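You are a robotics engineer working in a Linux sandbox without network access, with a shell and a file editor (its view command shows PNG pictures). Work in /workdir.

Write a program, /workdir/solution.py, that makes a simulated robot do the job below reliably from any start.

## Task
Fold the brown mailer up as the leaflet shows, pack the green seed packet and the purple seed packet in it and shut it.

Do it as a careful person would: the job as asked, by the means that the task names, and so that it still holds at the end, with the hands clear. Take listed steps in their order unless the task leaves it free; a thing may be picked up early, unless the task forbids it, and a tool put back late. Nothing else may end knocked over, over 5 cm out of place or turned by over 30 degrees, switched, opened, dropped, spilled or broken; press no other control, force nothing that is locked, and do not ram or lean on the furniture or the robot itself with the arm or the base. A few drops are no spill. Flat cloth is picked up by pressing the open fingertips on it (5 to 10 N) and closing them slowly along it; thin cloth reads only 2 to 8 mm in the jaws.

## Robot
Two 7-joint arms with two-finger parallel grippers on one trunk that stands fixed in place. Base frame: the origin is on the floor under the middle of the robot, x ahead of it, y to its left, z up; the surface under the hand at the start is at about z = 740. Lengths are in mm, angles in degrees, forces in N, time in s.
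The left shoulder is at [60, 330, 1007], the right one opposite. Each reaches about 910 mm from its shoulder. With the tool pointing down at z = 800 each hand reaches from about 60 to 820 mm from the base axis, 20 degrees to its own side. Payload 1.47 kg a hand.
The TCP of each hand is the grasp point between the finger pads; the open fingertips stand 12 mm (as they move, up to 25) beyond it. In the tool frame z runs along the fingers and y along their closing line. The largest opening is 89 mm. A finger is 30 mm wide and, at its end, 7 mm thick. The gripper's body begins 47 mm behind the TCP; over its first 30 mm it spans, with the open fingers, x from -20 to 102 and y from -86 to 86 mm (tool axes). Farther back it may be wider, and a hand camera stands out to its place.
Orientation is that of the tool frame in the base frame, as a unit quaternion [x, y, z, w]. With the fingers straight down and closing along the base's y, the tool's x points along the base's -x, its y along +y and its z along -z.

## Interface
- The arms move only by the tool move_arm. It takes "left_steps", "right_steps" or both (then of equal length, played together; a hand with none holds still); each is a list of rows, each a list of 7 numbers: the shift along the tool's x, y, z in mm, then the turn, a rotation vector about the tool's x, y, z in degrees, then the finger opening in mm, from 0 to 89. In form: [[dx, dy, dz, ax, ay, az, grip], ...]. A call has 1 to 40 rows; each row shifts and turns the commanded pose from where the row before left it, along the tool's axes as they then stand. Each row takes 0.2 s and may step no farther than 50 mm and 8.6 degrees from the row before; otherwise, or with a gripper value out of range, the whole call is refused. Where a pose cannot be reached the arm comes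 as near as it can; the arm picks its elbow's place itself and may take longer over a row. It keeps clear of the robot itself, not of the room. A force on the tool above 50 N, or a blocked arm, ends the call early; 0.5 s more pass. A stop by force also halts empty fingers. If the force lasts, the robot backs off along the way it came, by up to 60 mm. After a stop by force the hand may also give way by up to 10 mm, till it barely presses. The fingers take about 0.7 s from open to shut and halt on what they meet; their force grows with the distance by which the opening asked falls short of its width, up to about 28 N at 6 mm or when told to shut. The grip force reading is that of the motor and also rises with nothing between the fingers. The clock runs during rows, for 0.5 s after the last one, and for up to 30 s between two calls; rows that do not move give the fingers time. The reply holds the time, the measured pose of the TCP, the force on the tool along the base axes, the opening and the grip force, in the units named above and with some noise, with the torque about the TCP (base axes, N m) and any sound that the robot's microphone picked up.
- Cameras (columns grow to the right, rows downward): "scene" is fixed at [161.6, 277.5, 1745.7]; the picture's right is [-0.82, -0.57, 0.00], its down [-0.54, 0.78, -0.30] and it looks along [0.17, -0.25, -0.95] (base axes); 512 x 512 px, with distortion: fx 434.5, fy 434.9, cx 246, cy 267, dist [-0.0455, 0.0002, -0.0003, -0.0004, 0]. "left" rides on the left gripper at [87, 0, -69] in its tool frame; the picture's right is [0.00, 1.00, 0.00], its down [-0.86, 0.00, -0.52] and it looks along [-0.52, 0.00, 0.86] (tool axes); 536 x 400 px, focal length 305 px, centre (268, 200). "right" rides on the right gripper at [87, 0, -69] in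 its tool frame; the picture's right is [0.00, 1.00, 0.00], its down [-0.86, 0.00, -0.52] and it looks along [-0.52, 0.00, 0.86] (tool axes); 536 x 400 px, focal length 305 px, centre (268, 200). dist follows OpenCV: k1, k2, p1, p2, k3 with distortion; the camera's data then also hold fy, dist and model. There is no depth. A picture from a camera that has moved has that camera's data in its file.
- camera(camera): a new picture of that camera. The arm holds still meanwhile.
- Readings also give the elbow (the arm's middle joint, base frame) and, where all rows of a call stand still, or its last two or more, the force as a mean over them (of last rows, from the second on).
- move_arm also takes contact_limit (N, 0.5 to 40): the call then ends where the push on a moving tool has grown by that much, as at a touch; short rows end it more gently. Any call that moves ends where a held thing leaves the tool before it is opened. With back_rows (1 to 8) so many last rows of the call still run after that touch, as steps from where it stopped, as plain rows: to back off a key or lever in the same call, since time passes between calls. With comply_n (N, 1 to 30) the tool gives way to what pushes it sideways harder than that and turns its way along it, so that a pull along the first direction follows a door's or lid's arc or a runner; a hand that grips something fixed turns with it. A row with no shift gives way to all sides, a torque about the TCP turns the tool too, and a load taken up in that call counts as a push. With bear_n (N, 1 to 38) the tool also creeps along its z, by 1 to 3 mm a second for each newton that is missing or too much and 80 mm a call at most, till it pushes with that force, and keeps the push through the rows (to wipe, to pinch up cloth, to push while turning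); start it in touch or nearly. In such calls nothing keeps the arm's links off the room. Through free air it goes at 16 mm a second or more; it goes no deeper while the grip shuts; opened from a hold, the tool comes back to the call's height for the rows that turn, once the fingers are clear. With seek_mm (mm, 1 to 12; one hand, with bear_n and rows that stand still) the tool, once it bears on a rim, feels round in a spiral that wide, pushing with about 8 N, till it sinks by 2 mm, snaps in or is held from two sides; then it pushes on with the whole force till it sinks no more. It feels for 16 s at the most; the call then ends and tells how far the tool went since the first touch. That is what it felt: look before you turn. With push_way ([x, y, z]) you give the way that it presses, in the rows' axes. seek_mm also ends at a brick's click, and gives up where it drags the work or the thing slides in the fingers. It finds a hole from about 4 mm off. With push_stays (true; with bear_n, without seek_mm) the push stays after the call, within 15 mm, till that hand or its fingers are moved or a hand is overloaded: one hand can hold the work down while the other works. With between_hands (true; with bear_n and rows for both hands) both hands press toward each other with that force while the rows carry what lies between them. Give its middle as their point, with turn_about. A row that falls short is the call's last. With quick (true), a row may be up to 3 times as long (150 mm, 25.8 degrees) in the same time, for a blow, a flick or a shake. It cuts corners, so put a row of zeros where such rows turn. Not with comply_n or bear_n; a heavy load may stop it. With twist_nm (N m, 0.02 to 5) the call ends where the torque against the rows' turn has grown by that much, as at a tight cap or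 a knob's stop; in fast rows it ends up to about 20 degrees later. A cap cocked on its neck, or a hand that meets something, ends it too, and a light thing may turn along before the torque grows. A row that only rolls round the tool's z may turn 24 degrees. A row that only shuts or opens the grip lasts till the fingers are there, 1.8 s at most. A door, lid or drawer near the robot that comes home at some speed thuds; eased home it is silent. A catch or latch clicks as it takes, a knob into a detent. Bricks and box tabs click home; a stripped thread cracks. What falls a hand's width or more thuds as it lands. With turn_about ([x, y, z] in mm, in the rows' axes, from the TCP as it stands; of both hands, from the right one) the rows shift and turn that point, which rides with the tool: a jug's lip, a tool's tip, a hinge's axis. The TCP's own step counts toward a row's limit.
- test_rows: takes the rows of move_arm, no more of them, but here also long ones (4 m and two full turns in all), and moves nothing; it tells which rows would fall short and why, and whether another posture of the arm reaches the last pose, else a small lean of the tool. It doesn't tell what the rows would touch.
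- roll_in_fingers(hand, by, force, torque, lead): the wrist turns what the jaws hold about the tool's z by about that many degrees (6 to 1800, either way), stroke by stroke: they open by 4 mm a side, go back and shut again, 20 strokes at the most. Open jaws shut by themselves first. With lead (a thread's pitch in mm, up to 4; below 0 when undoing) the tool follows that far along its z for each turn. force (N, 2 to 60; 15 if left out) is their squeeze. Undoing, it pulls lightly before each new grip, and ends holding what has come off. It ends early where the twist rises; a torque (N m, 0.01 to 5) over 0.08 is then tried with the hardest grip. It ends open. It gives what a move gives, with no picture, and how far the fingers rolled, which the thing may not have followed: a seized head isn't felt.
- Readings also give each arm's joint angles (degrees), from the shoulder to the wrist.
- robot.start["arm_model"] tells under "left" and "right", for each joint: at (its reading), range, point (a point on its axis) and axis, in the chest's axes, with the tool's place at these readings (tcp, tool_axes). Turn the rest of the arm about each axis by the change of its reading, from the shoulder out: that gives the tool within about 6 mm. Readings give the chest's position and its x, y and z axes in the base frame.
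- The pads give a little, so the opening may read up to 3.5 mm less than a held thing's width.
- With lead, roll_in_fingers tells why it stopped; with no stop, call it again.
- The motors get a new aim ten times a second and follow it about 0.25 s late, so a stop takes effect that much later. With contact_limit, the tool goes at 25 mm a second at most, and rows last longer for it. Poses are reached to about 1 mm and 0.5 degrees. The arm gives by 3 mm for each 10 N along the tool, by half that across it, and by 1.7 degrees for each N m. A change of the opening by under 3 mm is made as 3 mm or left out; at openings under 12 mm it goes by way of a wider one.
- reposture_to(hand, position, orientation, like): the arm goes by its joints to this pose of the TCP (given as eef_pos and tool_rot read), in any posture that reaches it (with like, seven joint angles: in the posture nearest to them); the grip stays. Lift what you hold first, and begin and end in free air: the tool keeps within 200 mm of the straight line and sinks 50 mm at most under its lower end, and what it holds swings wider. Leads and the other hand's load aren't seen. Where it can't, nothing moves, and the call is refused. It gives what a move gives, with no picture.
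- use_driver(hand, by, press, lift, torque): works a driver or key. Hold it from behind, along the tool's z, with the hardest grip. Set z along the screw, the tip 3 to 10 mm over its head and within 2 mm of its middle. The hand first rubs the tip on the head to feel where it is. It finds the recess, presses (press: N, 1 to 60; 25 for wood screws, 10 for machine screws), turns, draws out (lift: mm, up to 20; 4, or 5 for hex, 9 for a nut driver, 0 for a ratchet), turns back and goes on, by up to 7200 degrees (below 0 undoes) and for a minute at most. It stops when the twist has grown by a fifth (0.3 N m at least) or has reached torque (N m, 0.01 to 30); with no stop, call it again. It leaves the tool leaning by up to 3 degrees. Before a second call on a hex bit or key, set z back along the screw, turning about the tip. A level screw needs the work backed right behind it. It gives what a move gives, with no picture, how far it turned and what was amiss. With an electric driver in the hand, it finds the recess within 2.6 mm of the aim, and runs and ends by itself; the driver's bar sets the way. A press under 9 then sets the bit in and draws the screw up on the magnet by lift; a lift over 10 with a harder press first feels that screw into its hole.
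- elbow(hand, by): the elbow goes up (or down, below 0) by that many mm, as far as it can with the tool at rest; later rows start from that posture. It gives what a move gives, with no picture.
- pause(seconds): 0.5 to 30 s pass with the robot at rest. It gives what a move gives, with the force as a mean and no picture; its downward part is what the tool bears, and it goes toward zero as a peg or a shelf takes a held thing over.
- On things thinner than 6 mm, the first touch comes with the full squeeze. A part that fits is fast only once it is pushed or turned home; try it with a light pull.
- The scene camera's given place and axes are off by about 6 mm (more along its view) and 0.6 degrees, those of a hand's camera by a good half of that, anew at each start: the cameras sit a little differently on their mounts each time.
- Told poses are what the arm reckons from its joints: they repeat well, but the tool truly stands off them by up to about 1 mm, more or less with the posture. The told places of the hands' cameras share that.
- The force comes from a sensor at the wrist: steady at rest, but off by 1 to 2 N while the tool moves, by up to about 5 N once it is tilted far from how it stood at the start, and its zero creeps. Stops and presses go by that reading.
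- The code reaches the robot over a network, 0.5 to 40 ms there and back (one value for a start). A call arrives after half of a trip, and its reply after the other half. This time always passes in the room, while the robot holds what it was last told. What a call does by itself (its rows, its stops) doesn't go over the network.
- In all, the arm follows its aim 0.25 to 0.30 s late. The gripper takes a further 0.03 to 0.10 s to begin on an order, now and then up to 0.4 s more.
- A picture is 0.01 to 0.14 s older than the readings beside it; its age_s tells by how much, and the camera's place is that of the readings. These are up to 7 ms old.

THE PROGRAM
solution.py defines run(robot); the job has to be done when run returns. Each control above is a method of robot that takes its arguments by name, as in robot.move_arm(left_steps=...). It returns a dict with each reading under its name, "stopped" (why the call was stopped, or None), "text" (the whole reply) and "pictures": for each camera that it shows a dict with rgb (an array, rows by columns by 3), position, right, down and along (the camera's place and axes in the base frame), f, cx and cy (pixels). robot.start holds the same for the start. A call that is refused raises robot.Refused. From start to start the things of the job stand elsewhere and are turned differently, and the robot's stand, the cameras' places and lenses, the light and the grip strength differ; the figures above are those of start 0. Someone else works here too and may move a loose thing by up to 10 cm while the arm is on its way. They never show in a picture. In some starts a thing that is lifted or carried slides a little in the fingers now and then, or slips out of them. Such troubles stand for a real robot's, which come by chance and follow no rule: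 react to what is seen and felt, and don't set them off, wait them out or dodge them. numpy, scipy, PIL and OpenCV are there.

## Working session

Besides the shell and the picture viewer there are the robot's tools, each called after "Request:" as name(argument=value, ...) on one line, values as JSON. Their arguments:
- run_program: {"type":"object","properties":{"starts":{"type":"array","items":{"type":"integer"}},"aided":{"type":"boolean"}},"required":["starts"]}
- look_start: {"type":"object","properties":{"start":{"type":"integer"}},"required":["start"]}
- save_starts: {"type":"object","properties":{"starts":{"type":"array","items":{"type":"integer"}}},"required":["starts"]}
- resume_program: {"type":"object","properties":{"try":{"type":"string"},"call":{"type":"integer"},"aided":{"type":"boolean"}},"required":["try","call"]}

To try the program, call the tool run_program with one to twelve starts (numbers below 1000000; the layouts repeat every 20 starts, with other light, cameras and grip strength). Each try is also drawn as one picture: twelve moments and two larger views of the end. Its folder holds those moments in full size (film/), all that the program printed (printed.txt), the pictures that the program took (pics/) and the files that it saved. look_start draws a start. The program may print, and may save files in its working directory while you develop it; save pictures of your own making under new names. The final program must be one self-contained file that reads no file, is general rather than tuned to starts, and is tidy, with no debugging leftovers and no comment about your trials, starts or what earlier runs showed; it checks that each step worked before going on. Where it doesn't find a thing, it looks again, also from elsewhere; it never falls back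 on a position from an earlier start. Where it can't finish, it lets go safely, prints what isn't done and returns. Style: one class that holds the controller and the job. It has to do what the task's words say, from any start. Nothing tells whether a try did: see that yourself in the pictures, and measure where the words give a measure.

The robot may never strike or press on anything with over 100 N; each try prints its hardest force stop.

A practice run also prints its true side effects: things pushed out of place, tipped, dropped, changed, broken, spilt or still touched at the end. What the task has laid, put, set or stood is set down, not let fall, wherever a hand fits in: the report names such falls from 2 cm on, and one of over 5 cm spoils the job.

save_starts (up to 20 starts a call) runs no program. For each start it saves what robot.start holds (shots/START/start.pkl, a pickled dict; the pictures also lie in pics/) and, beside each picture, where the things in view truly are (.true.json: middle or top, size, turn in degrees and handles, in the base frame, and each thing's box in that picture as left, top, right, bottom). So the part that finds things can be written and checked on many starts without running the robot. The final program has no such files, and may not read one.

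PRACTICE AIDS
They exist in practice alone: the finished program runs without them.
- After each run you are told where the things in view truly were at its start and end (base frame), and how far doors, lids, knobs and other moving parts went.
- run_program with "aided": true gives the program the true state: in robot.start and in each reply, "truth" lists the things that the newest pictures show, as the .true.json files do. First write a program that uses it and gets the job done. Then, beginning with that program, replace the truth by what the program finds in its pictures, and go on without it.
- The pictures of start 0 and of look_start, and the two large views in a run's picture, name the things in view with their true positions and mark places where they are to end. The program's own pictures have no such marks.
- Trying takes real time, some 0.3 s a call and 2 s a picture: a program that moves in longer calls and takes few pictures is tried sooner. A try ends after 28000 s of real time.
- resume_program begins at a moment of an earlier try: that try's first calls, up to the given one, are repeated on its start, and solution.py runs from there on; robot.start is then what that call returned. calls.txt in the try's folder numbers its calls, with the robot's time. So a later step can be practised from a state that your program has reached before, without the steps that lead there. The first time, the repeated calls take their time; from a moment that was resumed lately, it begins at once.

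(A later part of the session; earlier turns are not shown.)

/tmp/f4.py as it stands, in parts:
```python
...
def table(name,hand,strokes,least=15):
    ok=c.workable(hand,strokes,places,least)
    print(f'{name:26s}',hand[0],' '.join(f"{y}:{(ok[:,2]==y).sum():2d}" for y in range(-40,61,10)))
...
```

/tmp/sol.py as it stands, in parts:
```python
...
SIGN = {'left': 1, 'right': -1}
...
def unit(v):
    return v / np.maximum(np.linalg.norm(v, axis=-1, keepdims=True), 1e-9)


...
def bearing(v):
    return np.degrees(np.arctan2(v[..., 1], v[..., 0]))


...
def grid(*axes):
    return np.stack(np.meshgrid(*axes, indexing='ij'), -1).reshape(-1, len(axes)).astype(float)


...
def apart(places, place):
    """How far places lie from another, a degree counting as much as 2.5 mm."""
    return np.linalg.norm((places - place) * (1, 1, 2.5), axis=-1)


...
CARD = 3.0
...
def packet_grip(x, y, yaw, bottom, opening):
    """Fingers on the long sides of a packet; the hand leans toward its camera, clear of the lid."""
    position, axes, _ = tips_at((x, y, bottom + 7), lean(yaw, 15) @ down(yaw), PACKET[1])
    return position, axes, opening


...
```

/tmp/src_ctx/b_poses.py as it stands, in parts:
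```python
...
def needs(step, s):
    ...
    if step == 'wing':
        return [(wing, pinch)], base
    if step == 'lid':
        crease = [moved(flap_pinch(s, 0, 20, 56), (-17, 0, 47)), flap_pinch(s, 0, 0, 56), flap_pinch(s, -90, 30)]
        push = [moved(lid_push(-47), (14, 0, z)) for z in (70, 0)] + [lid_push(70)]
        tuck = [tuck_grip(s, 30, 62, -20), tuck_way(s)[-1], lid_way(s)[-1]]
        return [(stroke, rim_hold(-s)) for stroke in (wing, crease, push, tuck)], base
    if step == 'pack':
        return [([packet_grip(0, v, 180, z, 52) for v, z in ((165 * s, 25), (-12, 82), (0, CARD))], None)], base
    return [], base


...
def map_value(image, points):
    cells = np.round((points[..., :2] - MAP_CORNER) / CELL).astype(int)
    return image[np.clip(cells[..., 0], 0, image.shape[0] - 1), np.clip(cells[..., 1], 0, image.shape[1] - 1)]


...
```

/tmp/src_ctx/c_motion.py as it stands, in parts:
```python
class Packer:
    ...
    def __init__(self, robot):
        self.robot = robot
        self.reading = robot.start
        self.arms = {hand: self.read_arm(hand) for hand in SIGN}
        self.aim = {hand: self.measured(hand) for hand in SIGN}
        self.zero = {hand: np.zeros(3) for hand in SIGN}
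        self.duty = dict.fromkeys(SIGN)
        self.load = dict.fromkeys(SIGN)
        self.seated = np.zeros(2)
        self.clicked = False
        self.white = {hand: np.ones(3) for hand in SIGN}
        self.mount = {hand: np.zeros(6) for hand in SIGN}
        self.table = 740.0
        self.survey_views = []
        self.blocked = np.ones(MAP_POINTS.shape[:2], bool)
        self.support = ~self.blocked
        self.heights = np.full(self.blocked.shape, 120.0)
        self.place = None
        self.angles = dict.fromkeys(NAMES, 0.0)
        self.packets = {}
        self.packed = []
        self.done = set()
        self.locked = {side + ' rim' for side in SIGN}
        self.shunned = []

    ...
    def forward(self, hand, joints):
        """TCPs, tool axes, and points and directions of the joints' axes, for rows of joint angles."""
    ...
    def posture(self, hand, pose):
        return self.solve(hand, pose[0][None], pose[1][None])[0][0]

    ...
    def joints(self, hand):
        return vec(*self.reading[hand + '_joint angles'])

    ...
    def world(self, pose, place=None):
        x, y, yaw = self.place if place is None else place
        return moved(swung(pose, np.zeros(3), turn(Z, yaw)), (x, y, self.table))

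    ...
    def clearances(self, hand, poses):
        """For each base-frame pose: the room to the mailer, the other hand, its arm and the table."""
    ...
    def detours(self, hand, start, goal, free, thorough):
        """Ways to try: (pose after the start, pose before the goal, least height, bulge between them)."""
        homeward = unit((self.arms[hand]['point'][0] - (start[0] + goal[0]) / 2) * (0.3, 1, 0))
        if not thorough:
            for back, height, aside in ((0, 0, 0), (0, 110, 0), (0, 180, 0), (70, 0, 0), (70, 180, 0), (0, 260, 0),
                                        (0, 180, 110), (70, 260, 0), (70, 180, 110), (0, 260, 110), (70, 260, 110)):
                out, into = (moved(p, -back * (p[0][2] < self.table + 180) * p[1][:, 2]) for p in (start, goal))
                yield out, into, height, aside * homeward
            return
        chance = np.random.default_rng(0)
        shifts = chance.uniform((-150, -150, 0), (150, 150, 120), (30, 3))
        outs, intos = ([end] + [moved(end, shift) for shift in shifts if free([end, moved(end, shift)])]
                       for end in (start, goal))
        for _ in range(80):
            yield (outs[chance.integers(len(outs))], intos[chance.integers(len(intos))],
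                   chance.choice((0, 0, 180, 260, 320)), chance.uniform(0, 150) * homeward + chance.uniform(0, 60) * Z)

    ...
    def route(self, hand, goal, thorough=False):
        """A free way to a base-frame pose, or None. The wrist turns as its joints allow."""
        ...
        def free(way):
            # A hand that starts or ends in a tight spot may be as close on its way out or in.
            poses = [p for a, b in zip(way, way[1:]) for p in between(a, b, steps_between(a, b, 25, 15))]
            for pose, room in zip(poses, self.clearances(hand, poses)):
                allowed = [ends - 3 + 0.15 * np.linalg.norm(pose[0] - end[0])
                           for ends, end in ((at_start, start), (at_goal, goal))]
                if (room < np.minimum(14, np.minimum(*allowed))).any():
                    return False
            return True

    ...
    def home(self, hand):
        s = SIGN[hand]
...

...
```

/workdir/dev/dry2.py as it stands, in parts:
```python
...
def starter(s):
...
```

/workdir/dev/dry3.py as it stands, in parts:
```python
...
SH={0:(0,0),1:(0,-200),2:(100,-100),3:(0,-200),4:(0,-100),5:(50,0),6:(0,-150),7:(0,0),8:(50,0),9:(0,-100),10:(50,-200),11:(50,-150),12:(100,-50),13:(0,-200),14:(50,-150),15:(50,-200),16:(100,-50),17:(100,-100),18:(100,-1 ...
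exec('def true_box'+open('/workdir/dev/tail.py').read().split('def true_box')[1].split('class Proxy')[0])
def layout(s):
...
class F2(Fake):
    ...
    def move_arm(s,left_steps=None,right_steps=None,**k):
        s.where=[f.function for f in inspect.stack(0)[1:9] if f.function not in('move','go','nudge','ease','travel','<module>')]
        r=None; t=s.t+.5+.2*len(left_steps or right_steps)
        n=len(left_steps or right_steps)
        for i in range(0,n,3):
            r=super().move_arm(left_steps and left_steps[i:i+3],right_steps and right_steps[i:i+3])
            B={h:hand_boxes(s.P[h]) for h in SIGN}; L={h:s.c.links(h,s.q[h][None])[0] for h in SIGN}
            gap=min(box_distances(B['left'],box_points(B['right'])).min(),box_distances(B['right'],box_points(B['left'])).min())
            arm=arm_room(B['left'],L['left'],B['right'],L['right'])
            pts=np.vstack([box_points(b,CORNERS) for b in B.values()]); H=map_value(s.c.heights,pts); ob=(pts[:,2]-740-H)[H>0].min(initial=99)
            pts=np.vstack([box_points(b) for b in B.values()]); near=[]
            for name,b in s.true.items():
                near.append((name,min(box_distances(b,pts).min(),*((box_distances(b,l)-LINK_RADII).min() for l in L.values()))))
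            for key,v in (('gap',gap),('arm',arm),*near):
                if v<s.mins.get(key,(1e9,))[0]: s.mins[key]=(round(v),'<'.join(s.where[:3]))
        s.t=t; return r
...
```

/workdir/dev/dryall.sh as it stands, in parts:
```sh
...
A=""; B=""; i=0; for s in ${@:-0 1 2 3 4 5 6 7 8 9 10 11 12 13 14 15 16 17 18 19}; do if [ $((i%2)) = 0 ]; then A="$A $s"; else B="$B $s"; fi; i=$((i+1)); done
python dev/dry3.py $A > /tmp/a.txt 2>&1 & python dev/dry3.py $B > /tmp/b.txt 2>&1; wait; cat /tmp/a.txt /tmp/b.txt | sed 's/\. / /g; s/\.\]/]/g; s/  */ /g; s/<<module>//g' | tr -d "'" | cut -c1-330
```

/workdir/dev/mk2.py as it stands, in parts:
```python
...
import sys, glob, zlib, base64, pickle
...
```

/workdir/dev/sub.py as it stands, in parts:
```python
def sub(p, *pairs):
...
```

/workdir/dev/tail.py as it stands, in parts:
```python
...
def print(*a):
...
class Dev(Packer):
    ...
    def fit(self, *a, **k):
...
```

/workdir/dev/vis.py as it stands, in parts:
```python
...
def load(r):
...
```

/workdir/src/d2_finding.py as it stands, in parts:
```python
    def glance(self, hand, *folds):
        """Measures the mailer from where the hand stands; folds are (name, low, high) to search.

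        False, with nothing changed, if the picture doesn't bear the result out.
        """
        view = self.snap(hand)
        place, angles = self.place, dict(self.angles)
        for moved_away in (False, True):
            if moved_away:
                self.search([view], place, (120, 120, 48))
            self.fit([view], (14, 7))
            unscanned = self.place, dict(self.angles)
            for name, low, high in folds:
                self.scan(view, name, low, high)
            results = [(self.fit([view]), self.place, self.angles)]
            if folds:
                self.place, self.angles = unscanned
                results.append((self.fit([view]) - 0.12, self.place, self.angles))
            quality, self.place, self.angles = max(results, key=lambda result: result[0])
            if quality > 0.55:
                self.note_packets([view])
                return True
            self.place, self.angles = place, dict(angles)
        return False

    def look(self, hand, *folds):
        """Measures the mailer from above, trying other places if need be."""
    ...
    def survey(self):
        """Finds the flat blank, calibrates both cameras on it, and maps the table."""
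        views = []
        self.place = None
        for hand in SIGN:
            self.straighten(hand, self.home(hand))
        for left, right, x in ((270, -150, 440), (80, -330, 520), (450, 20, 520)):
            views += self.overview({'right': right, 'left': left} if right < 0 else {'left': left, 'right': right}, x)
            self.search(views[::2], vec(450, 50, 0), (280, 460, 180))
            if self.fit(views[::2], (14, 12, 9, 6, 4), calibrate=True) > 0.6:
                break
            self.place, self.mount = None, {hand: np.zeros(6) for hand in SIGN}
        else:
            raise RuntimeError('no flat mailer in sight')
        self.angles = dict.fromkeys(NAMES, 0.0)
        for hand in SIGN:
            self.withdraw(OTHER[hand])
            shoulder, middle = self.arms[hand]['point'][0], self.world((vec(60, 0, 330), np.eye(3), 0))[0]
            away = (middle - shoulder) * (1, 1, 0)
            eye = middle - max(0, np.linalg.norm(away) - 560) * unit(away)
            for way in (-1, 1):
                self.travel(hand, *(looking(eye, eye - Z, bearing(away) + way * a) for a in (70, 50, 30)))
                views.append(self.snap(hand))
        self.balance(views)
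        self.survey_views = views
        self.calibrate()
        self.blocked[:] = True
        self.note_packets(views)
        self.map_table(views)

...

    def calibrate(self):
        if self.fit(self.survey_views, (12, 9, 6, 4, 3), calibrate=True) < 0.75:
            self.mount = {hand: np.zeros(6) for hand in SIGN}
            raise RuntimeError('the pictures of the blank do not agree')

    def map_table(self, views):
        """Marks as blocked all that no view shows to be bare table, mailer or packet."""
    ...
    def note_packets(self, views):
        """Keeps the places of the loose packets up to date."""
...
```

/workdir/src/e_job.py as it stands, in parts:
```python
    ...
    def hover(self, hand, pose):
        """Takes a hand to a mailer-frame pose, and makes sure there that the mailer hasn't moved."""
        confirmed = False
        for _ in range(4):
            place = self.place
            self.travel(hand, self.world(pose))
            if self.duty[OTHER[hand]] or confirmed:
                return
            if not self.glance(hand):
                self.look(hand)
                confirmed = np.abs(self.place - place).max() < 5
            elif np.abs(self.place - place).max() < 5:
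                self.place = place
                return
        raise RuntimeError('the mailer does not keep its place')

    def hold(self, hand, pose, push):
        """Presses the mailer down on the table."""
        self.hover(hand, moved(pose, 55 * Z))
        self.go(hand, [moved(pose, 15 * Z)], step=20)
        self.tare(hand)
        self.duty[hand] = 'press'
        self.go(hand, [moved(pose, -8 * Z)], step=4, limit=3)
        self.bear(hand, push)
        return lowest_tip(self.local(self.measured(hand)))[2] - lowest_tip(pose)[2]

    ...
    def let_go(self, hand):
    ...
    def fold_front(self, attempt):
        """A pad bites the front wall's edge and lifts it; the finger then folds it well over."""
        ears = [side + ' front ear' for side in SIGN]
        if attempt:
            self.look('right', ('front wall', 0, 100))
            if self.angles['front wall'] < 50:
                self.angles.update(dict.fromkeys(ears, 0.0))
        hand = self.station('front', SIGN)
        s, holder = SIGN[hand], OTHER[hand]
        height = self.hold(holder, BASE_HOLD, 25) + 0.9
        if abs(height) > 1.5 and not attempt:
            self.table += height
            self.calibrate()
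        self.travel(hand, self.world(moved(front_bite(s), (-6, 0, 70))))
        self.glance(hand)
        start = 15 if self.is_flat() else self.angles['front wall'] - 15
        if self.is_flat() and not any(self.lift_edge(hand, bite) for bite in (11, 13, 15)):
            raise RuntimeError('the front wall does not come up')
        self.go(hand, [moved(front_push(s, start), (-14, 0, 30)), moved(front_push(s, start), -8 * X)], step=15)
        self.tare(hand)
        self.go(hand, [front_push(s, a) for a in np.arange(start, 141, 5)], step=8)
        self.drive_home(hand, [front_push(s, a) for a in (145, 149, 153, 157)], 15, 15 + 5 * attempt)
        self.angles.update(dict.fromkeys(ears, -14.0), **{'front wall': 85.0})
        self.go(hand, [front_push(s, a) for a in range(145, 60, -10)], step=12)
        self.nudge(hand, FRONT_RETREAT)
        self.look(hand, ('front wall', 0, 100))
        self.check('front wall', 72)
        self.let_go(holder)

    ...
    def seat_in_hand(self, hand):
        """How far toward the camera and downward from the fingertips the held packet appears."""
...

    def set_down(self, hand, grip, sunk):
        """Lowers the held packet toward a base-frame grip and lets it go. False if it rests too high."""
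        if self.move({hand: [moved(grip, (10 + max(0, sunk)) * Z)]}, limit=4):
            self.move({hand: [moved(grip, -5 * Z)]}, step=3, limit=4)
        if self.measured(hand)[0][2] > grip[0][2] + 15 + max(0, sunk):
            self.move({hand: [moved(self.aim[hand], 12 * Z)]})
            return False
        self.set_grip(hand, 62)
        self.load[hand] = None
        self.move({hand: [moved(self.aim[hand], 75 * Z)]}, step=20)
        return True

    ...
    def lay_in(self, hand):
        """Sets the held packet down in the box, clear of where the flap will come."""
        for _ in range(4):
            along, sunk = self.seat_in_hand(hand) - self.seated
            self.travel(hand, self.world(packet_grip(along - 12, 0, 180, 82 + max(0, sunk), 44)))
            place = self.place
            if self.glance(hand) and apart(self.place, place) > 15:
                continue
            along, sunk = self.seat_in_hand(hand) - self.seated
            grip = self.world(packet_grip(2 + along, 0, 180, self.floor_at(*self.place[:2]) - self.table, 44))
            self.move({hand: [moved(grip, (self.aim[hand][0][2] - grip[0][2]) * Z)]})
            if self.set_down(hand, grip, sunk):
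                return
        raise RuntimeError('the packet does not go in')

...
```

```bash
cd /workdir; cat > /tmp/ed.py <<'EOF'
exec(open('/workdir/dev/sub.py').read())
sub('src/c_motion.py', ("        self.survey_views = []\n", ""))
sub('src/d2_finding.py',
('''            if quality > 0.55:
                self.note_packets([view])
''','''            if quality > 0.55:
                if any(self.duty.values()) and apart(self.place, place) > 25:
                    raise RuntimeError('the mailer is not where the hand holds it')
                self.note_packets([view])
'''),
('''        self.survey_views = views
        self.calibrate()
''','''        if self.fit(views, (12, 9, 6, 4, 3), calibrate=True) < 0.75:
            self.mount = {hand: np.zeros(6) for hand in SIGN}
            raise RuntimeError('the pictures of the blank do not agree')
'''),
('''    def calibrate(self):
        if self.fit(self.survey_views, (12, 9, 6, 4, 3), calibrate=True) < 0.75:
            self.mount = {hand: np.zeros(6) for hand in SIGN}
            raise RuntimeError('the pictures of the blank do not agree')

''',''))
sub('src/e_job.py',
('''        if abs(height) > 1.5 and not attempt:
            self.table += height
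            self.calibrate()
''','''        self.look(hand)
        if abs(height) > 2.5 and not attempt:
            self.table += height
            self.let_go(holder)
            self.survey()
            raise RuntimeError(f'the table was {height:.0f} mm off the height expected')
'''),
('''        """Presses the mailer down on the table."""''','''        """Presses the mailer down on the table. Returns how much higher than expected it was met."""'''),
('''        for _ in range(4):
            along, sunk = self.seat_in_hand(hand) - self.seated
''','''        for offset in (2, 2, -2, 5):
            along, sunk = self.slid(hand)
'''),
('''            along, sunk = self.seat_in_hand(hand) - self.seated
            grip = self.world(packet_grip(2 + along,''','''            along, sunk = self.slid(hand)
            grip = self.world(packet_grip(offset + along,'''),
('''    def set_down(self, hand, grip, sunk):''','''    def slid(self, hand):
        """How far the held packet has slid that way since it was taken, if it has at all."""
        change = self.seat_in_hand(hand) - self.seated
        return change * (np.abs(change) > 3)

    def set_down(self, hand, grip, sunk):'''))
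sub('dev/tail.py',
('''    def calibrate(self):
        try:
            super().calibrate()
''','''    def hold(self, *a):
        r = super().hold(*a)
        print(f'  [{self.robot.n}] held at height {r:.1f}')
        return r

    def survey(self):
        try:
            super().survey()
'''))
EOF
python /tmp/ed.py; cat > dev/rt.py <<'EOF'
exec(open('/workdir/dev/dry2.py').read())
d=glob.glob('/workdir/runs/077_start208')[0]
st=pickle.load(open(d+'/state8.pkl','rb')); R={r['n']:r for r in pickle.load(open(d+'/seen.pkl','rb'))}
c=starter(8); st.pop('step'); st.pop('n'); c.__dict__.update(st); r=R[503]
for k in ('place','angles','packets','packed','load'): setattr(c,k,r[k])
c.aim=dict(r['poses']); c.aim['left']=c.home('left')
for h in SIGN: c.reading[h+'_joint angles']=c.posture(h,c.aim[h])
h='right'; goal=c.world(packet_grip(0,-165,180,28,44)); start=c.aim[h]
print(c.posture(h,start),c.posture(h,goal),start[0],goal[0],c.place)
first=c.joints(h); last=c.posture(h,goal); shares=np.linspace(0,1,11); tools=c.forward(h,first+shares[:,None]*(last-first))[1]
way=[(start[0]+k*(goal[0]-start[0]),t,44) for k,t in zip(shares,tools)]
for p,room in zip(way,c.clearances(h,way)): print(p[0],p[1][:,2]*10,round(bearing(p[1][:,0])),room)
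w=c.route(h,goal); print([round(p[0][2]-740) for p in w])
EOF
python dev/rt.py
```

```text
[32.2 46.2  0.  76.  -2.1 72.1 -7.4] [ 62.9  20.5   0.  120.7 -21.2  44.2 -61.1] [564.5 -21.8 796.3] [318.8  82.9 796.5] [429.2 205.7 -40. ]
[564.5 -21.8 796.3] [-1.9 -1.6 -9.7] 40 [132.5 446.4 429.5  31.7]
[539.9 -11.3 796.3] [-1.5 -1.9 -9.7] 50 [105.1 409.8 418.6  31.7]
[515.4  -0.9 796.3] [-1.1 -2.1 -9.7] 59 [ 77.8 374.9 398.4  31.6]
[490.8   9.6 796.4] [-0.7 -2.2 -9.7] 69 [ 51.9 345.8 381.2  31.3]
[466.2  20.1 796.4] [-0.2 -2.3 -9.7] 79 [ 25.1 323.8 365.8  31.2]
[441.7  30.6 796.4] [ 0.2 -2.3 -9.7] 89 [ -7.8 309.8 344.7  31.3]
[417.1  41.  796.4] [ 0.6 -2.3 -9.7] 99 [ -0.8 300.3 314.4  31.3]
[392.5  51.5 796.5] [ 1.  -2.2 -9.7] 109 [-15.4 281.  279.   31.4]
[367.9  62.  796.5] [ 1.4 -2.1 -9.7] 119 [-13.5 266.6 247.9  31.5]
[343.4  72.4 796.5] [ 1.7 -1.9 -9.7] 130 [ 13.  260.6 221.7  31.6]
[318.8  82.9 796.5] [ 2.  -1.7 -9.7] 140 [ 38.8 263.7 200.4  31.9]
[260, 260, 260, 260, 260, 260, 260, 260, 260, 260, 260, 57]
```

```bash
cd /workdir; cat > /tmp/ed.py <<'EOF'
exec(open('/workdir/dev/sub.py').read())
sub('src/c_motion.py',
('''        if not thorough:
            for back,''','''        if not thorough:
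            if self.load[hand]:
                for height, aside in grid((0, 110), (0, 50, -50, 100, -100, 150, -150)):
                    yield start, goal, height, aside * unit(np.cross(goal[0] - start[0], Z))
            for back,'''),
('''            for pose, room in zip(poses, self.clearances(hand, poses)):
''','''            if self.load[hand] and not thorough and not map_value(self.support, np.array([p[0] for p in poses])).all():
                return False
            for pose, room in zip(poses, self.clearances(hand, poses)):
'''))
sub('src/b_poses.py',
('''        return [([packet_grip(0, v, 180, z, 52) for v, z in ((165 * s, 25), (-12, 82), (0, CARD))], None)], base
''','''        way = [packet_grip(u, v, 180, z, 52) for u, v, z in ((0, 165 * s, 25), (-12, 0, 82), (0, 0, CARD))]
        return [(way, None)], base + [(-30, 190 * s)]
'''))
sub('dev/dry3.py',
("""            for key,v in (('gap',gap),""","""            for h in SIGN:
                if s.c.load[h]: near+=[('-carry',145-(s.P[h][0][2]-740)),('offtable',99*int(map_value(s.c.support,s.P[h][0])))]
            for key,v in (('gap',gap),"""))
EOF
python /tmp/ed.py; python dev/rt.py | tail -1; time bash dev/dryall.sh
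```

```text
[110, 110, 110, 110, 110, 110, 110, 110, 110, 110, 110, 57]
--- 0 [304 152 -1] IK right 1 3 [ 37.8 58.2 0 22.7 15.9 111.8 142.1] [call, move, travel, travel]
 [325 145 0]lr front:r [385 190 -10]r back:r ears:l [400 190 0]r ears:r [400 220 -10]l side:r [400 265 -40]l side:l pack:r pack:r [430 100 10]l lid:r wing:l lid:r {arm: (9, call<pinch<bring)} t=770 cpu=51
--- 2 [457 101 26] [460 130 10]lr front:r back:l ears:r [460 115 0]l ears:l [460 160 -10]r side:r [535 -5 30]l side:l [550 -5 50]r pack:r [535 25 60]r pack:r [550 40 10]r lid:l wing:r lid:l {} t=785 cpu=44
--- 4 [373 126 12] front:r back:l [400 145 10]l ears:r [400 115 0]l ears:l [400 145 -10]r side:r [535 -5 30]l side:l [550 70 10]r pack:r pack:r [520 40 0]l lid:l wing:r lid:l {leaflet: (-2, call<tip_lid<shut)} t=768 cpu=41
--- 6 [354 115 -20] [355 100 -20]lr front:r [355 100 0]l back:l [370 100 0]l ears:r [415 70 0]l ears:l [475 85 -20]r side:r [535 -5 30]l side:l [550 70 10]r pack:r pack:r [505 25 0]l lid:l wing:r lid:l {leaflet: (10, call<tip_lid<shut)} t=798 cpu=33
--- 8 [431 212 7] IK right 1 3 [ 36.1 58.1 0 22.7 15.5 112.5 140.5] [call, move, travel, travel]
 front:r [415 205 10]l back:l ears:r ears:l [415 205 -10]r side:r [430 265 -40]l side:l [430 250 -40]r pack:r pack:r [430 100 10]l lid:r wing:l lid:r {divider: (8, call<stand_side_up<fold_side)} t=742 cpu=38
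--- 10 [436 16 -13] front:r [400 25 0]l back:l ears:r [415 25 0]l ears:l [475 85 -20]r side:r [535 -5 30]l side:l [550 70 10]r pack:r pack:r lid:l wing:r lid:l {divider: (12, call<stand_side_up<fold_side)} t=745 cpu=33
--- 12 [486 199 -30] [460 220 10]lr front:r [460 205 0]l back:l ears:r [520 190 50]r ears:l [430 220 -10]r side:r [475 220 -40]l side:l pack:r pack:r [430 100 10]l lid:r wing:l lid:r {divider: (12, call<stand_side_up<fold_side)} t=786 cpu=45
--- 14 [407 93 -28] [400 100 -10]lr front:r [400 100 0]l back:l ears:r [415 70 0]l ears:l [475 85 -20]r side:r [535 -5 30]l side:l [550 70 10]r pack:r pack:r lid:l wing:r lid:l {rest: (12, call<pick<pack), brush: (9, call<pick<pack)} t=776 cpu=36
--- 16 [494 169 -3] [475 175 10]lr front:r [460 145 10]l back:l ears:r ears:l [460 160 -10]r side:r [475 220 -40]l side:l pack:r pack:r [430 100 10]l lid:r wing:l lid:r {divider: (12, call<stand_side_up<fold_side)} t=760 cpu=41
--- 18 [428 153 -24] [430 160 0]lr front:r back:l ears:r [430 115 0]l ears:l [430 145 -10]r side:r [535 -5 30]l side:l [550 10 50]r pack:r [550 55 60]r pack:r [550 55 10]r lid:l wing:r lid:l {leaflet: (12, call<pack)} t=791 cpu=36
--- 1 [348 59 -11] front:r [355 55 0]l back:l [340 70 0]l ears:r [340 -80 -10]l ears:l [295 -65 -20]l make way:l PARK[ 435 -174 238]->[ 435 -174 238] [490 115 -20]l side:r [550 -35 30]l side:l [550 70 10]r pack:r pack:r [505 25 0]l lid:l wing:r lid:l {leaflet: (10, call<tip_lid<shut)} t=783 cpu=53
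--- 3 [352 25 36] [355 25 20]lr front:l [355 25 10]r back:r [415 25 0]r ears:l ears:r [475 85 -20]l side:r [550 -35 30]l side:l [550 70 10]r pack:r pack:r [505 25 0]l lid:l wing:r lid:l {brush: (11, call<pick<pack), leaflet: (10, call<tip_lid<shut)} t=777 cpu=44
--- 5 [425 211 32] [430 235 20]lr front:r [400 235 0]l back:l ears:r [385 220 0]l ears:l [370 220 0]r side:r [430 265 -40]l side:l [430 250 -40]r pack:r pack:r [430 100 10]l lid:r wing:l lid:r {divider: (8, call<stand_side_up<fold_side)} t=784 cpu=44
--- 7 [341 143 2] IK right 1 3 [ 37.8 58.2 0 22.7 15.9 111.8 142.1] [call, move, travel, travel]
 front:r [385 190 -10]r back:r ears:l [400 220 0]r ears:r [400 220 -10]l side:r [400 265 -40]l side:l pack:r pack:r [430 100 10]l lid:r wing:l lid:r {arm: (9, call<pinch<bring)} t=740 cpu=39
--- 9 [308 130 12] [325 130 10]lr front:r [340 130 0]r back:l [370 85 -10]l ears:r [400 100 0]l ears:l [400 145 -10]r side:r [535 100 40]l side:l [505 145 20]r pack:r pack:r [445 85 10]l lid:r wing:l lid:r {rest: (5, call<pick<pack), brush: (2, call<pick<pack)} t=823 cpu=42
--- 11 [420 81 -29] [415 85 -10]lr front:r [400 85 0]l back:l ears:r [415 70 0]l ears:l [475 85 -20]r side:r [535 -5 30]l side:l [550 70 10]r pack:r pack:r lid:l wing:r lid:l {brush: (11, call<pick<pack)} t=779 cpu=36
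--- 13 [366 72 10] [370 70 0]lr front:r back:l [385 70 0]l ears:r [415 25 0]l ears:l [475 85 -20]r side:r [550 -35 30]l side:l [550 70 10]r pack:r pack:r [505 25 0]l lid:l wing:r lid:l {leaflet: (10, call<tip_lid<shut)} t=801 cpu=36
--- 15 [470 44 61] [385 40 20]lr front:l [415 40 10]r back:l [460 55 10]l ears:r [460 25 0]l ears:l [475 -80 20]r side:l [550 -5 -30]r side:r pack:r pack:r [550 -35 -10]r lid:r wing:l lid:r {} t=792 cpu=33
--- 17 [439 147 60] [460 175 10]lr front:r PARK[397 -29 76]->[ 362.8 -205 -60.5] [445 160 10]l back:l ears:r [415 115 0]l ears:l [415 145 -10]r side:r [475 220 -40]l side:l pack:r pack:r [430 100 10]l lid:r wing:l lid:r {brush: (11, call<set_grip<set_down)} t=796 cpu=41
--- 19 [499 180 42] [475 205 20]lr front:r [430 190 10]l back:l ears:r ears:l [430 190 -10]r side:r [475 220 -40]l side:l pack:r pack:r [430 100 10]l lid:r wing:l lid:r {divider: (7, call<stand_side_up<fold_side)} t=759 cpu=40
real	6m48.317s
user	12m49.231s
sys	0m24.894s
```

```bash
cd /workdir; python dev/mk2.py fails=5
```

```text
(no output)
```

Request:
run_program(starts=[233,230,228,238,221,229], aided=true)

```text
start 233: the program ran to its end; ended at 1182 s after 714 calls; force stops 0; side effects: none; picture: runs/079_start233/film.png
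truly, at the start (base frame, mm): brown mailer middle [366.0, 72.0, 741.0], turned -80.0 degrees; seed packet middle [300.0, -214.0, 749.0], turned -75.0 degrees; brown mailer inside top [370.0, 73.0, 743.0], turned -80.0 degrees; seed packet middle [564.0, -177.0, 749.0], turned -65.0 degrees; brown mailer right inner wall middle [398.0, -101.0, 741.0], turned to -0.0 degrees (shut 90.0, open 0.0); brown mailer back wall middle [445.0, 86.0, 741.0], turned to -0.0 degrees (shut 90.0, open 0.0); brown mailer right wall top middle [392.0, -69.0, 741.0], turned to -0.0 degrees (shut 90.0, open 0.0); brown mailer left back ear middle [425.0, 181.0, 741.0], turned to 0.0 degrees (shut 90.0, open 0.0); brown mailer lid middle [521.0, 100.0, 741.0], turned to -0.0 degrees (shut 90.0, open 0.0); drive brush middle [436.0, -373.0, 769.0], turned -90.0 degrees; brown mailer left lid wing middle [505.0, 188.0, 741.0], turned to 0.0 degrees (shut 90.0, open 0.0); brown mailer right outer wall middle [386.0, -35.0, 741.0], turned to -0.0 degrees (shut 90.0, open 0.0); divider middle [395.0, 311.0, 789.0], turned 0.0 degrees; brown mailer left outer wall middle [346.0, 179.0, 741.0], turned to -0.0 degrees (shut 90.0, open 0.0); brown mailer right back ear middle [460.0, -9.0, 741.0], turned to 0.0 degrees (shut 90.0, open 0.0); brown mailer right lid wing middle [537.0, 13.0, 741.0], turned to 0.0 degrees (shut 90.0, open 0.0)
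truly, at the end (base frame, mm): brown mailer middle [507.0, 24.0, 741.0], turned -89.0 degrees; short slat middle [395.0, 413.0, 770.0], turned 0.0 degrees; short slat middle [395.0, 447.0, 770.0], turned 0.0 degrees; divider middle [395.0, 311.0, 789.0], turned 0.0 degrees; short slat middle [395.0, 379.0, 770.0], turned 0.0 degrees; short brush middle [420.0, -441.0, 769.0], turned -90.0 degrees; short slat middle [395.0, 345.0, 770.0], turned 0.0 degrees; drive brush middle [436.0, -373.0, 769.0], turned -90.0 degrees; short slat holder middle [395.0, 379.0, 750.0], turned -90.0 degrees; roller rest middle [420.0, -406.0, 747.0], turned -90.0 degrees; bearing keeper middle [309.0, -556.0, 758.0], turned 0.0 degrees; bearing keeper middle [257.0, -556.0, 758.0], turned 0.0 degrees; brusher frame middle [457.0, -593.0, 791.0], turned -90.0 degrees; splash guard middle [316.0, -690.0, 790.0], turned -90.0 degrees; fittings board middle [285.0, -668.0, 752.0], turned -90.0 degrees
truly, parts that move: brown mailer right inner wall turns from 90 (shut) to 0 (open) degrees: -0 at the start, -0 to 110.6 on the way, 86.1 at the end; brown mailer back wall turns from 90 (shut) to 0 (open) degrees: -0 at the start, -0 to 148.3 on the way, 91 at the end; brown mailer right wall top turns from 90 (shut) to 0 (open) degrees: -0 at the start, -0.7 to 99.4 on the way, 93.2 at the end; brown mailer left back ear turns from 90 (shut) to 0 (open) degrees: 0 at the start, -27.9 to 157.6 on the way, 89.4 at the end; brown mailer lid turns from 90 (shut) to 0 (open) degrees: -0 at the start, -84.8 to 91.5 on the way, 91.5 at the end; brown mailer left lid wing turns from 90 (shut) to 0 (open) degrees: 0 at the start, -0.4 to 166.9 on the way, 97.7 at the end; brown mailer right outer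 wall turns from 90 (shut) to 0 (open) degrees: -0 at the start, -0.1 to 90.5 on the way, 89.6 at the end; brown mailer left outer wall turns from 90 (shut) to 0 (open) degrees: -0 at the start, -0 to 90.5 on the way, 89.6 at the end
ALL DONE t=1182 cpu=46

start 230: the program ran to its end; ended at 1104 s after 682 calls; force stops 0; side effects: none; picture: runs/079_start230/film.png
truly, at the start (base frame, mm): brown mailer middle [436.0, 16.0, 741.0], turned -103.0 degrees; seed packet middle [452.0, -254.0, 749.0], turned 145.0 degrees; brown mailer inside top [440.0, 15.0, 743.0], turned -103.0 degrees; seed packet middle [622.0, -222.0, 749.0], turned 75.0 degrees; drive brush middle [536.0, -373.0, 769.0], turned -90.0 degrees; short brush middle [520.0, -441.0, 769.0], turned -90.0 degrees; roller rest middle [520.0, -406.0, 747.0], turned -90.0 degrees; bearing keeper middle [409.0, -556.0, 758.0], turned 0.0 degrees; brown mailer front wall middle [359.0, 34.0, 741.0], turned to 0.0 degrees (shut 90.0, open 0.0); brown mailer right inner wall middle [396.0, -155.0, 741.0], turned to -0.0 degrees (shut 90.0, open 0.0); brown mailer left front ear middle [382.0, 128.0, 741.0], turned to -0.0 degrees (shut 90.0, open 0.0); bearing keeper middle [357.0, -556.0, 758.0], turned 0.0 degrees; brown mailer left outer wall middle [461.0, 122.0, 741.0], turned to -0.0 degrees (shut 90.0, open 0.0); brown mailer left wall top middle [468.0, 155.0, 741.0], turned to -0.0 degrees (shut 90.0, open 0.0); brown mailer right wall top middle [403.0, -123.0, 741.0], turned to -0.0 degrees (shut 90.0, open 0.0); brown mailer right front ear middle [338.0, -60.0, 741.0], turned to -0.0 degrees (shut 90.0, open 0.0)
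truly, at the end (base frame, mm): brown mailer middle [556.0, 43.0, 741.0], turned -78.0 degrees; bearing keeper middle [357.0, -556.0, 758.0], turned 0.0 degrees; short slat middle [495.0, 413.0, 770.0], turned 0.0 degrees; short slat middle [495.0, 447.0, 770.0], turned 0.0 degrees; divider middle [495.0, 311.0, 789.0], turned 0.0 degrees; short slat middle [495.0, 379.0, 770.0], turned 0.0 degrees; bearing keeper middle [409.0, -556.0, 758.0], turned 0.0 degrees; short slat middle [495.0, 345.0, 770.0], turned 0.0 degrees; short slat holder middle [495.0, 379.0, 750.0], turned -90.0 degrees; splash guard middle [416.0, -690.0, 790.0], turned -90.0 degrees; fittings board middle [385.0, -668.0, 752.0], turned -90.0 degrees; crate floor middle [550.0, 607.0, 756.0], turned -90.0 degrees
truly, parts that move: brown mailer front wall turns from 90 (shut) to 0 (open) degrees: 0 at the start, 0 to 147.1 on the way, 89.3 at the end; brown mailer right inner wall turns from 90 (shut) to 0 (open) degrees: -0 at the start, -0 to 110.2 on the way, 86.6 at the end; brown mailer left front ear turns from 90 (shut) to 0 (open) degrees: -0 at the start, -28.3 to 163.6 on the way, 89.4 at the end; brown mailer left outer wall turns from 90 (shut) to 0 (open) degrees: -0 at the start, -0 to 90.5 on the way, 89.6 at the end; brown mailer left wall top turns from 90 (shut) to 0 (open) degrees: -0 at the start, -0 to 99.7 on the way, 92.5 at the end; brown mailer right wall top turns from 90 (shut) to 0 (open) degrees: -0 at the start, -0.8 to 99.1 on the way, 92.7 at the end; brown mailer right front ear turns from 90 (shut) to 0 (open) degrees: -0 at the start, -28.3 to 162.1 on the way, 89.5 at the end; brown mailer right outer wall turns from 90 (shut) to 0 (open) degrees: -0 at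 the start, -1.1 to 90.5 on the way, 89.6 at the end
ALL DONE t=1104 cpu=45

start 228: the program ran to its end; ended at 1104 s after 649 calls; force stops 0; side effects: none; picture: runs/079_start228/film.png
truly, at the start (base frame, mm): brown mailer middle [431.0, 212.0, 741.0], turned -83.0 degrees; seed packet middle [424.0, -56.0, 749.0], turned -110.0 degrees; brown mailer inside top [435.0, 212.0, 743.0], turned -83.0 degrees; seed packet middle [561.0, -26.0, 749.0], turned -49.0 degrees; drive brush middle [486.0, -173.0, 769.0], turned -90.0 degrees; brown mailer left front ear middle [342.0, 298.0, 741.0], turned to -0.0 degrees (shut 90.0, open 0.0); brown mailer left outer wall middle [418.0, 320.0, 741.0], turned to -0.0 degrees (shut 90.0, open 0.0); short brush middle [470.0, -241.0, 769.0], turned -90.0 degrees; brown mailer right inner wall middle [452.0, 37.0, 741.0], turned to -0.0 degrees (shut 90.0, open 0.0); brown mailer front wall middle [352.0, 202.0, 741.0], turned to 0.0 degrees (shut 90.0, open 0.0); brown mailer left wall top middle [414.0, 353.0, 741.0], turned to -0.0 degrees (shut 90.0, open 0.0); roller rest middle [470.0, -206.0, 747.0], turned -90.0 degrees; brown mailer left inner wall middle [410.0, 386.0, 741.0], turned to -0.0 degrees (shut 90.0, open 0.0); brown mailer right wall top middle [448.0, 70.0, 741.0], turned to -0.0 degrees (shut 90.0, open 0.0); brown mailer left back ear middle [497.0, 316.0, 741.0], turned to 0.0 degrees (shut 90.0, open 0.0); brown mailer right front ear middle [365.0, 107.0, 741.0], turned to -0.0 degrees (shut 90.0, open 0.0)
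truly, at the end (base frame, mm): brown mailer middle [434.0, 98.0, 741.0], turned -80.0 degrees; seed packet middle [434.0, 97.0, 752.0], turned -80.0 degrees; brown mailer inside top [438.0, 99.0, 743.0], turned -80.0 degrees; seed packet middle [435.0, 97.0, 770.0], turned 100.0 degrees; splash guard middle [366.0, -490.0, 790.0], turned -90.0 degrees; bearing keeper middle [307.0, -356.0, 758.0], turned 0.0 degrees; bearing keeper middle [359.0, -356.0, 758.0], turned 0.0 degrees; divider middle [445.0, 511.0, 789.0], turned 0.0 degrees; fittings board middle [335.0, -468.0, 752.0], turned -90.0 degrees; short slat middle [445.0, 545.0, 770.0], turned 0.0 degrees; brusher frame middle [507.0, -393.0, 791.0], turned -90.0 degrees; short slat middle [445.0, 579.0, 770.0], turned 0.0 degrees; short slat middle [445.0, 613.0, 770.0], turned 0.0 degrees; brown mailer left wall top middle [421.0, 172.0, 802.0], turned to 92.7 degrees (shut 90.0, open 0.0); short brush middle [470.0, -241.0, 769.0], turned -90.0 degrees; short slat holder middle [445.0, 579.0, 750.0], turned -90.0 degrees
truly, parts that move: brown mailer left front ear turns from 90 (shut) to 0 (open) degrees: -0 at the start, -28 to 164.5 on the way, 90 at the end; brown mailer left outer wall turns from 90 (shut) to 0 (open) degrees: -0 at the start, -0 to 90.5 on the way, 89.6 at the end; brown mailer right inner wall turns from 90 (shut) to 0 (open) degrees: -0 at the start, -0 to 111.4 on the way, 87.3 at the end; brown mailer front wall turns from 90 (shut) to 0 (open) degrees: 0 at the start, 0 to 147 on the way, 89.3 at the end; brown mailer left wall top turns from 90 (shut) to 0 (open) degrees: -0 at the start, -0.1 to 99.5 on the way, 92.7 at the end; brown mailer left inner wall turns from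 90 (shut) to 0 (open) degrees: -0 at the start, -0 to 109.5 on the way, 86.6 at the end; brown mailer right wall top turns from 90 (shut) to 0 (open) degrees: -0 at the start, -0.7 to 98.8 on the way, 92 at the end; brown mailer left back ear turns from 90 (shut) to 0 (open) degrees: 0 at the start, -22 to 159.5 on the way, 90 at the end
ALL DONE t=1104 cpu=59

start 238: the program ran to its end; ended at 1241 s after 765 calls; force stops 0; side effects: none; picture: runs/079_start238/film.png
truly, at the start (base frame, mm): brown mailer middle [428.0, 153.0, 741.0], turned -114.0 degrees; seed packet middle [389.0, -178.0, 749.0], turned -167.0 degrees; brown mailer inside top [432.0, 151.0, 743.0], turned -114.0 degrees; seed packet middle [552.0, -143.0, 749.0], turned 121.0 degrees; drive brush middle [536.0, -273.0, 769.0], turned -90.0 degrees; brown mailer left outer wall middle [472.0, 252.0, 741.0], turned to -0.0 degrees (shut 90.0, open 0.0); brown mailer left wall top middle [485.0, 283.0, 741.0], turned to -0.0 degrees (shut 90.0, open 0.0); brown mailer left front ear middle [395.0, 272.0, 741.0], turned to -0.0 degrees (shut 90.0, open 0.0); brown mailer left back ear middle [538.0, 210.0, 741.0], turned to 0.0 degrees (shut 90.0, open 0.0); brown mailer left inner wall middle [498.0, 314.0, 741.0], turned to -0.0 degrees (shut 90.0, open 0.0); divider middle [495.0, 411.0, 789.0], turned 0.0 degrees; short brush middle [520.0, -341.0, 769.0], turned -90.0 degrees; roller rest middle [520.0, -306.0, 747.0], turned -90.0 degrees; brown mailer front wall middle [356.0, 184.0, 741.0], turned to 0.0 degrees (shut 90.0, open 0.0); brown mailer back wall middle [501.0, 121.0, 741.0], turned to -0.0 degrees (shut 90.0, open 0.0); brown mailer right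 inner wall middle [358.0, -9.0, 741.0], turned to -0.0 degrees (shut 90.0, open 0.0)
truly, at the end (base frame, mm): brown mailer middle [557.0, 55.0, 741.0], turned -80.0 degrees; bearing keeper middle [357.0, -456.0, 758.0], turned 0.0 degrees; bearing keeper middle [409.0, -456.0, 758.0], turned 0.0 degrees; divider middle [495.0, 411.0, 789.0], turned 0.0 degrees; splash guard middle [416.0, -590.0, 790.0], turned -90.0 degrees; short slat middle [495.0, 445.0, 770.0], turned 0.0 degrees; short slat middle [495.0, 479.0, 770.0], turned 0.0 degrees; short slat middle [495.0, 513.0, 770.0], turned 0.0 degrees; fittings board middle [385.0, -568.0, 752.0], turned -90.0 degrees; short brush middle [520.0, -341.0, 769.0], turned -90.0 degrees; short slat holder middle [495.0, 479.0, 750.0], turned -90.0 degrees; brusher frame middle [557.0, -493.0, 791.0], turned -90.0 degrees; drive brush middle [536.0, -273.0, 769.0], turned -90.0 degrees; roller rest middle [520.0, -306.0, 747.0], turned -90.0 degrees; brown mailer left wall top middle [543.0, 129.0, 802.0], turned to 92.1 degrees (shut 90.0, open 0.0)
truly, parts that move: brown mailer left outer wall turns from 90 (shut) to 0 (open) degrees: -0 at the start, -0 to 90.5 on the way, 89.6 at the end; brown mailer left wall top turns from 90 (shut) to 0 (open) degrees: -0 at the start, -0 to 99.6 on the way, 92.1 at the end; brown mailer left front ear turns from 90 (shut) to 0 (open) degrees: -0 at the start, -26.3 to 161.7 on the way, 89.4 at the end; brown mailer left back ear turns from 90 (shut) to 0 (open) degrees: 0 at the start, -26.8 to 159.4 on the way, 89.4 at the end; brown mailer left inner wall turns from 90 (shut) to 0 (open) degrees: -0 at the start, -0.1 to 111.8 on the way, 87.3 at the end; brown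 mailer front wall turns from 90 (shut) to 0 (open) degrees: 0 at the start, 0 to 145.8 on the way, 89.3 at the end; brown mailer back wall turns from 90 (shut) to 0 (open) degrees: -0 at the start, -0 to 147.5 on the way, 91.1 at the end; brown mailer right inner wall turns from 90 (shut) to 0 (open) degrees: -0 at the start, -0 to 116.3 on the way, 87.3 at the end
pack the green packet: the fingers missed the green packet
  [561] l FAILS q=0.00 at [547.3  24.1  50. ] err [ 0.3 -0.9  0. ] 
ALL DONE t=1241 cpu=52

start 221: the program ran to its end; ended at 1207 s after 728 calls; force stops 0; side effects: none; picture: runs/079_start221/film.png
truly, at the start (base frame, mm): brown mailer middle [348.0, 59.0, 741.0], turned -101.0 degrees; seed packet middle [435.0, -174.0, 749.0], turned 148.0 degrees; brown mailer inside top [352.0, 58.0, 743.0], turned -101.0 degrees; seed packet middle [543.0, -213.0, 749.0], turned -51.0 degrees; brown mailer left back ear middle [443.0, 139.0, 741.0], turned to 0.0 degrees (shut 90.0, open 0.0); brown mailer left lid wing middle [519.0, 117.0, 741.0], turned to 0.0 degrees (shut 90.0, open 0.0); brown mailer back wall middle [426.0, 44.0, 741.0], turned to -0.0 degrees (shut 90.0, open 0.0); brown mailer left outer wall middle [369.0, 166.0, 741.0], turned to -0.0 degrees (shut 90.0, open 0.0); brown mailer left wall top middle [375.0, 199.0, 741.0], turned to -0.0 degrees (shut 90.0, open 0.0); brown mailer lid middle [503.0, 29.0, 741.0], turned to -0.0 degrees (shut 90.0, open 0.0); divider middle [395.0, 311.0, 789.0], turned 0.0 degrees; brown mailer left inner wall middle [381.0, 232.0, 741.0], turned to -0.0 degrees (shut 90.0, open 0.0); brown mailer left front ear middle [290.0, 168.0, 741.0], turned to -0.0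 degrees (shut 90.0, open 0.0); brown mailer tuck flap middle [576.0, 15.0, 741.0], turned to -0.0 degrees (shut 90.0, open 0.0); brown mailer right back ear middle [407.0, -50.0, 741.0], turned to 0.0 degrees (shut 90.0, open 0.0); brown mailer front wall middle [271.0, 74.0, 741.0], turned to 0.0 degrees (shut 90.0, open 0.0)
truly, at the end (base frame, mm): brown mailer middle [466.0, -48.0, 741.0], turned -99.0 degrees; corner post middle [315.0, 526.0, 801.0], turned -180.0 degrees; short slat middle [395.0, 413.0, 770.0], turned 0.0 degrees; short slat middle [395.0, 447.0, 770.0], turned 0.0 degrees; divider middle [395.0, 311.0, 789.0], turned 0.0 degrees; short slat middle [395.0, 379.0, 770.0], turned 0.0 degrees; short slat middle [395.0, 345.0, 770.0], turned 0.0 degrees; short brush middle [420.0, -441.0, 769.0], turned -90.0 degrees; drive brush middle [436.0, -373.0, 769.0], turned -90.0 degrees; short slat holder middle [395.0, 379.0, 750.0], turned -90.0 degrees; roller rest middle [420.0, -406.0, 747.0], turned -90.0 degrees; bearing keeper middle [309.0, -556.0, 758.0], turned 0.0 degrees; bearing keeper middle [257.0, -556.0, 758.0], turned 0.0 degrees; brusher frame middle [457.0, -593.0, 791.0], turned -90.0 degrees; post holder middle [287.0, 607.0, 749.0], turned -90.0 degrees; crate floor middle [450.0, 607.0, 756.0], turned -90.0 degrees
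truly, parts that move: brown mailer left back ear turns from 90 (shut) to 0 (open) degrees: 0 at the start, -26.2 to 158.7 on the way, 89.4 at the end; brown mailer left lid wing turns from 90 (shut) to 0 (open) degrees: 0 at the start, 0 to 167.3 on the way, 98 at the end; brown mailer back wall turns from 90 (shut) to 0 (open) degrees: -0 at the start, -0 to 147.3 on the way, 91 at the end; brown mailer left outer wall turns from 90 (shut) to 0 (open) degrees: -0 at the start, -0 to 90.5 on the way, 89.6 at the end; brown mailer left wall top turns from 90 (shut) to 0 (open) degrees: -0 at the start, -0.1 to 99.5 on the way, 92 at the end; brown mailer lid turns from 90 (shut) to 0 (open) degrees: -0 at the start, -84.9 to 91.5 on the way, 91.5 at the end; brown mailer left inner wall turns from 90 (shut) to 0 (open) degrees: -0 at the start, -0 to 107.9 on the way, 87.3 at the end; brown mailer left front ear turns from 90 (shut) to 0 (open) degrees: -0 at the start, -27.9 to 162.6 on the way, 89.4 at the end
  [265] park green from [ 433.7 -178.3   56.8]
  [287] parked at [ 430.7 -173.3   57. ] [(435.0, -174.0, 749.0, 238.0, 0), (543.0, -213.0, 749.0, 39.0, 0)]
  [378] park green from [ 430.7 -173.3   57. ]
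  [392] NEAR drive brush 3 right hand box 8 set_down<park<park<station<take_up<fold_side
  [394] NEAR drive brush 3 right hand box 8 set_grip<set_down<park<park<station<take_up<fold_side
  [395] NEAR drive brush 3 right hand box 8 set_down<park<park<station<take_up<fold_side
  [397] parked at [ 270.2 -334.3   43.6] [(271.0, -333.0, 749.0, 224.0, 0), (543.0, -213.0, 749.0, 39.0, 0)]
ALL DONE t=1207 cpu=66

start 229: the program ran to its end; ended at 1286 s after 787 calls; force stops 0; side effects: none; picture: runs/079_start229/film.png
truly, at the start (base frame, mm): brown mailer middle [308.0, 130.0, 741.0], turned -78.0 degrees; seed packet middle [331.0, -199.0, 749.0], turned -78.0 degrees; brown mailer inside top [312.0, 131.0, 743.0], turned -78.0 degrees; seed packet middle [491.0, -76.0, 749.0], turned 168.0 degrees; brown mailer left lid wing middle [444.0, 249.0, 741.0], turned to 0.0 degrees (shut 90.0, open 0.0); brown mailer lid middle [463.0, 162.0, 741.0], turned to -0.0 degrees (shut 90.0, open 0.0); brown mailer tuck flap middle [535.0, 177.0, 741.0], turned to -0.0 degrees (shut 90.0, open 0.0); drive brush middle [436.0, -273.0, 769.0], turned -90.0 degrees; brown mailer left back ear middle [365.0, 240.0, 741.0], turned to 0.0 degrees (shut 90.0, open 0.0); brown mailer back wall middle [386.0, 147.0, 741.0], turned to -0.0 degrees (shut 90.0, open 0.0); brown mailer right lid wing middle [480.0, 75.0, 741.0], turned to 0.0 degrees (shut 90.0, open 0.0); divider middle [395.0, 411.0, 789.0], turned 0.0 degrees; brown mailer right inner wall middle [344.0, -42.0, 741.0], turned to -0.0 degrees (shut 90.0, open 0.0); roller rest middle [420.0, -306.0, 747.0], turned -90.0 degrees; brown mailer right wall top middle [337.0, -9.0, 741.0],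 turned to -0.0 degrees (shut 90.0, open 0.0); short brush middle [420.0, -341.0, 769.0], turned -90.0 degrees
truly, at the end (base frame, mm): brown mailer middle [451.0, 85.0, 741.0], turned -81.0 degrees; seed packet middle [450.0, 80.0, 752.0], turned 99.0 degrees; brown mailer inside top [455.0, 85.0, 743.0], turned -81.0 degrees; seed packet middle [453.0, 82.0, 770.0], turned -81.0 degrees; divider middle [395.0, 411.0, 789.0], turned 0.0 degrees; short slat middle [395.0, 445.0, 770.0], turned 0.0 degrees; short slat middle [395.0, 479.0, 770.0], turned 0.0 degrees; bearing keeper middle [309.0, -456.0, 758.0], turned 0.0 degrees; short slat middle [395.0, 513.0, 770.0], turned 0.0 degrees; bearing keeper middle [257.0, -456.0, 758.0], turned 0.0 degrees; short brush middle [420.0, -341.0, 769.0], turned -90.0 degrees; splash guard middle [316.0, -590.0, 790.0], turned -90.0 degrees; short slat middle [395.0, 547.0, 770.0], turned 0.0 degrees; short slat holder middle [395.0, 479.0, 750.0], turned -90.0 degrees; corner post middle [315.0, 626.0, 801.0], turned -180.0 degrees; brusher frame middle [457.0, -493.0, 791.0], turned -90.0 degrees
truly, parts that move: brown mailer left lid wing turns from 90 (shut) to 0 (open) degrees: 0 at the start, 0 to 161.5 on the way, 94.2 at the end; brown mailer lid turns from 90 (shut) to 0 (open) degrees: -0 at the start, -86.1 to 91.3 on the way, 91.3 at the end; brown mailer tuck flap turns from 90 (shut) to 0 (open) degrees: -0 at the start, -0 to 117 on the way, 88.3 at the end; brown mailer left back ear turns from 90 (shut) to 0 (open) degrees: 0 at the start, -20.9 to 159.2 on the way, 90 at the end; brown mailer back wall turns from 90 (shut) to 0 (open) degrees: -0 at the start, -0 to 145.4 on the way, 91 at the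 end; brown mailer right lid wing turns from 90 (shut) to 0 (open) degrees: 0 at the start, 0 to 166.3 on the way, 96.5 at the end; brown mailer right inner wall turns from 90 (shut) to 0 (open) degrees: -0 at the start, -0.1 to 116.4 on the way, 87.9 at the end; brown mailer right wall top turns from 90 (shut) to 0 (open) degrees: -0 at the start, -0.6 to 99.3 on the way, 91.4 at the end
fold the front wall up: the front wall stands at 4 degrees only
ALL DONE t=1286 cpu=56
```

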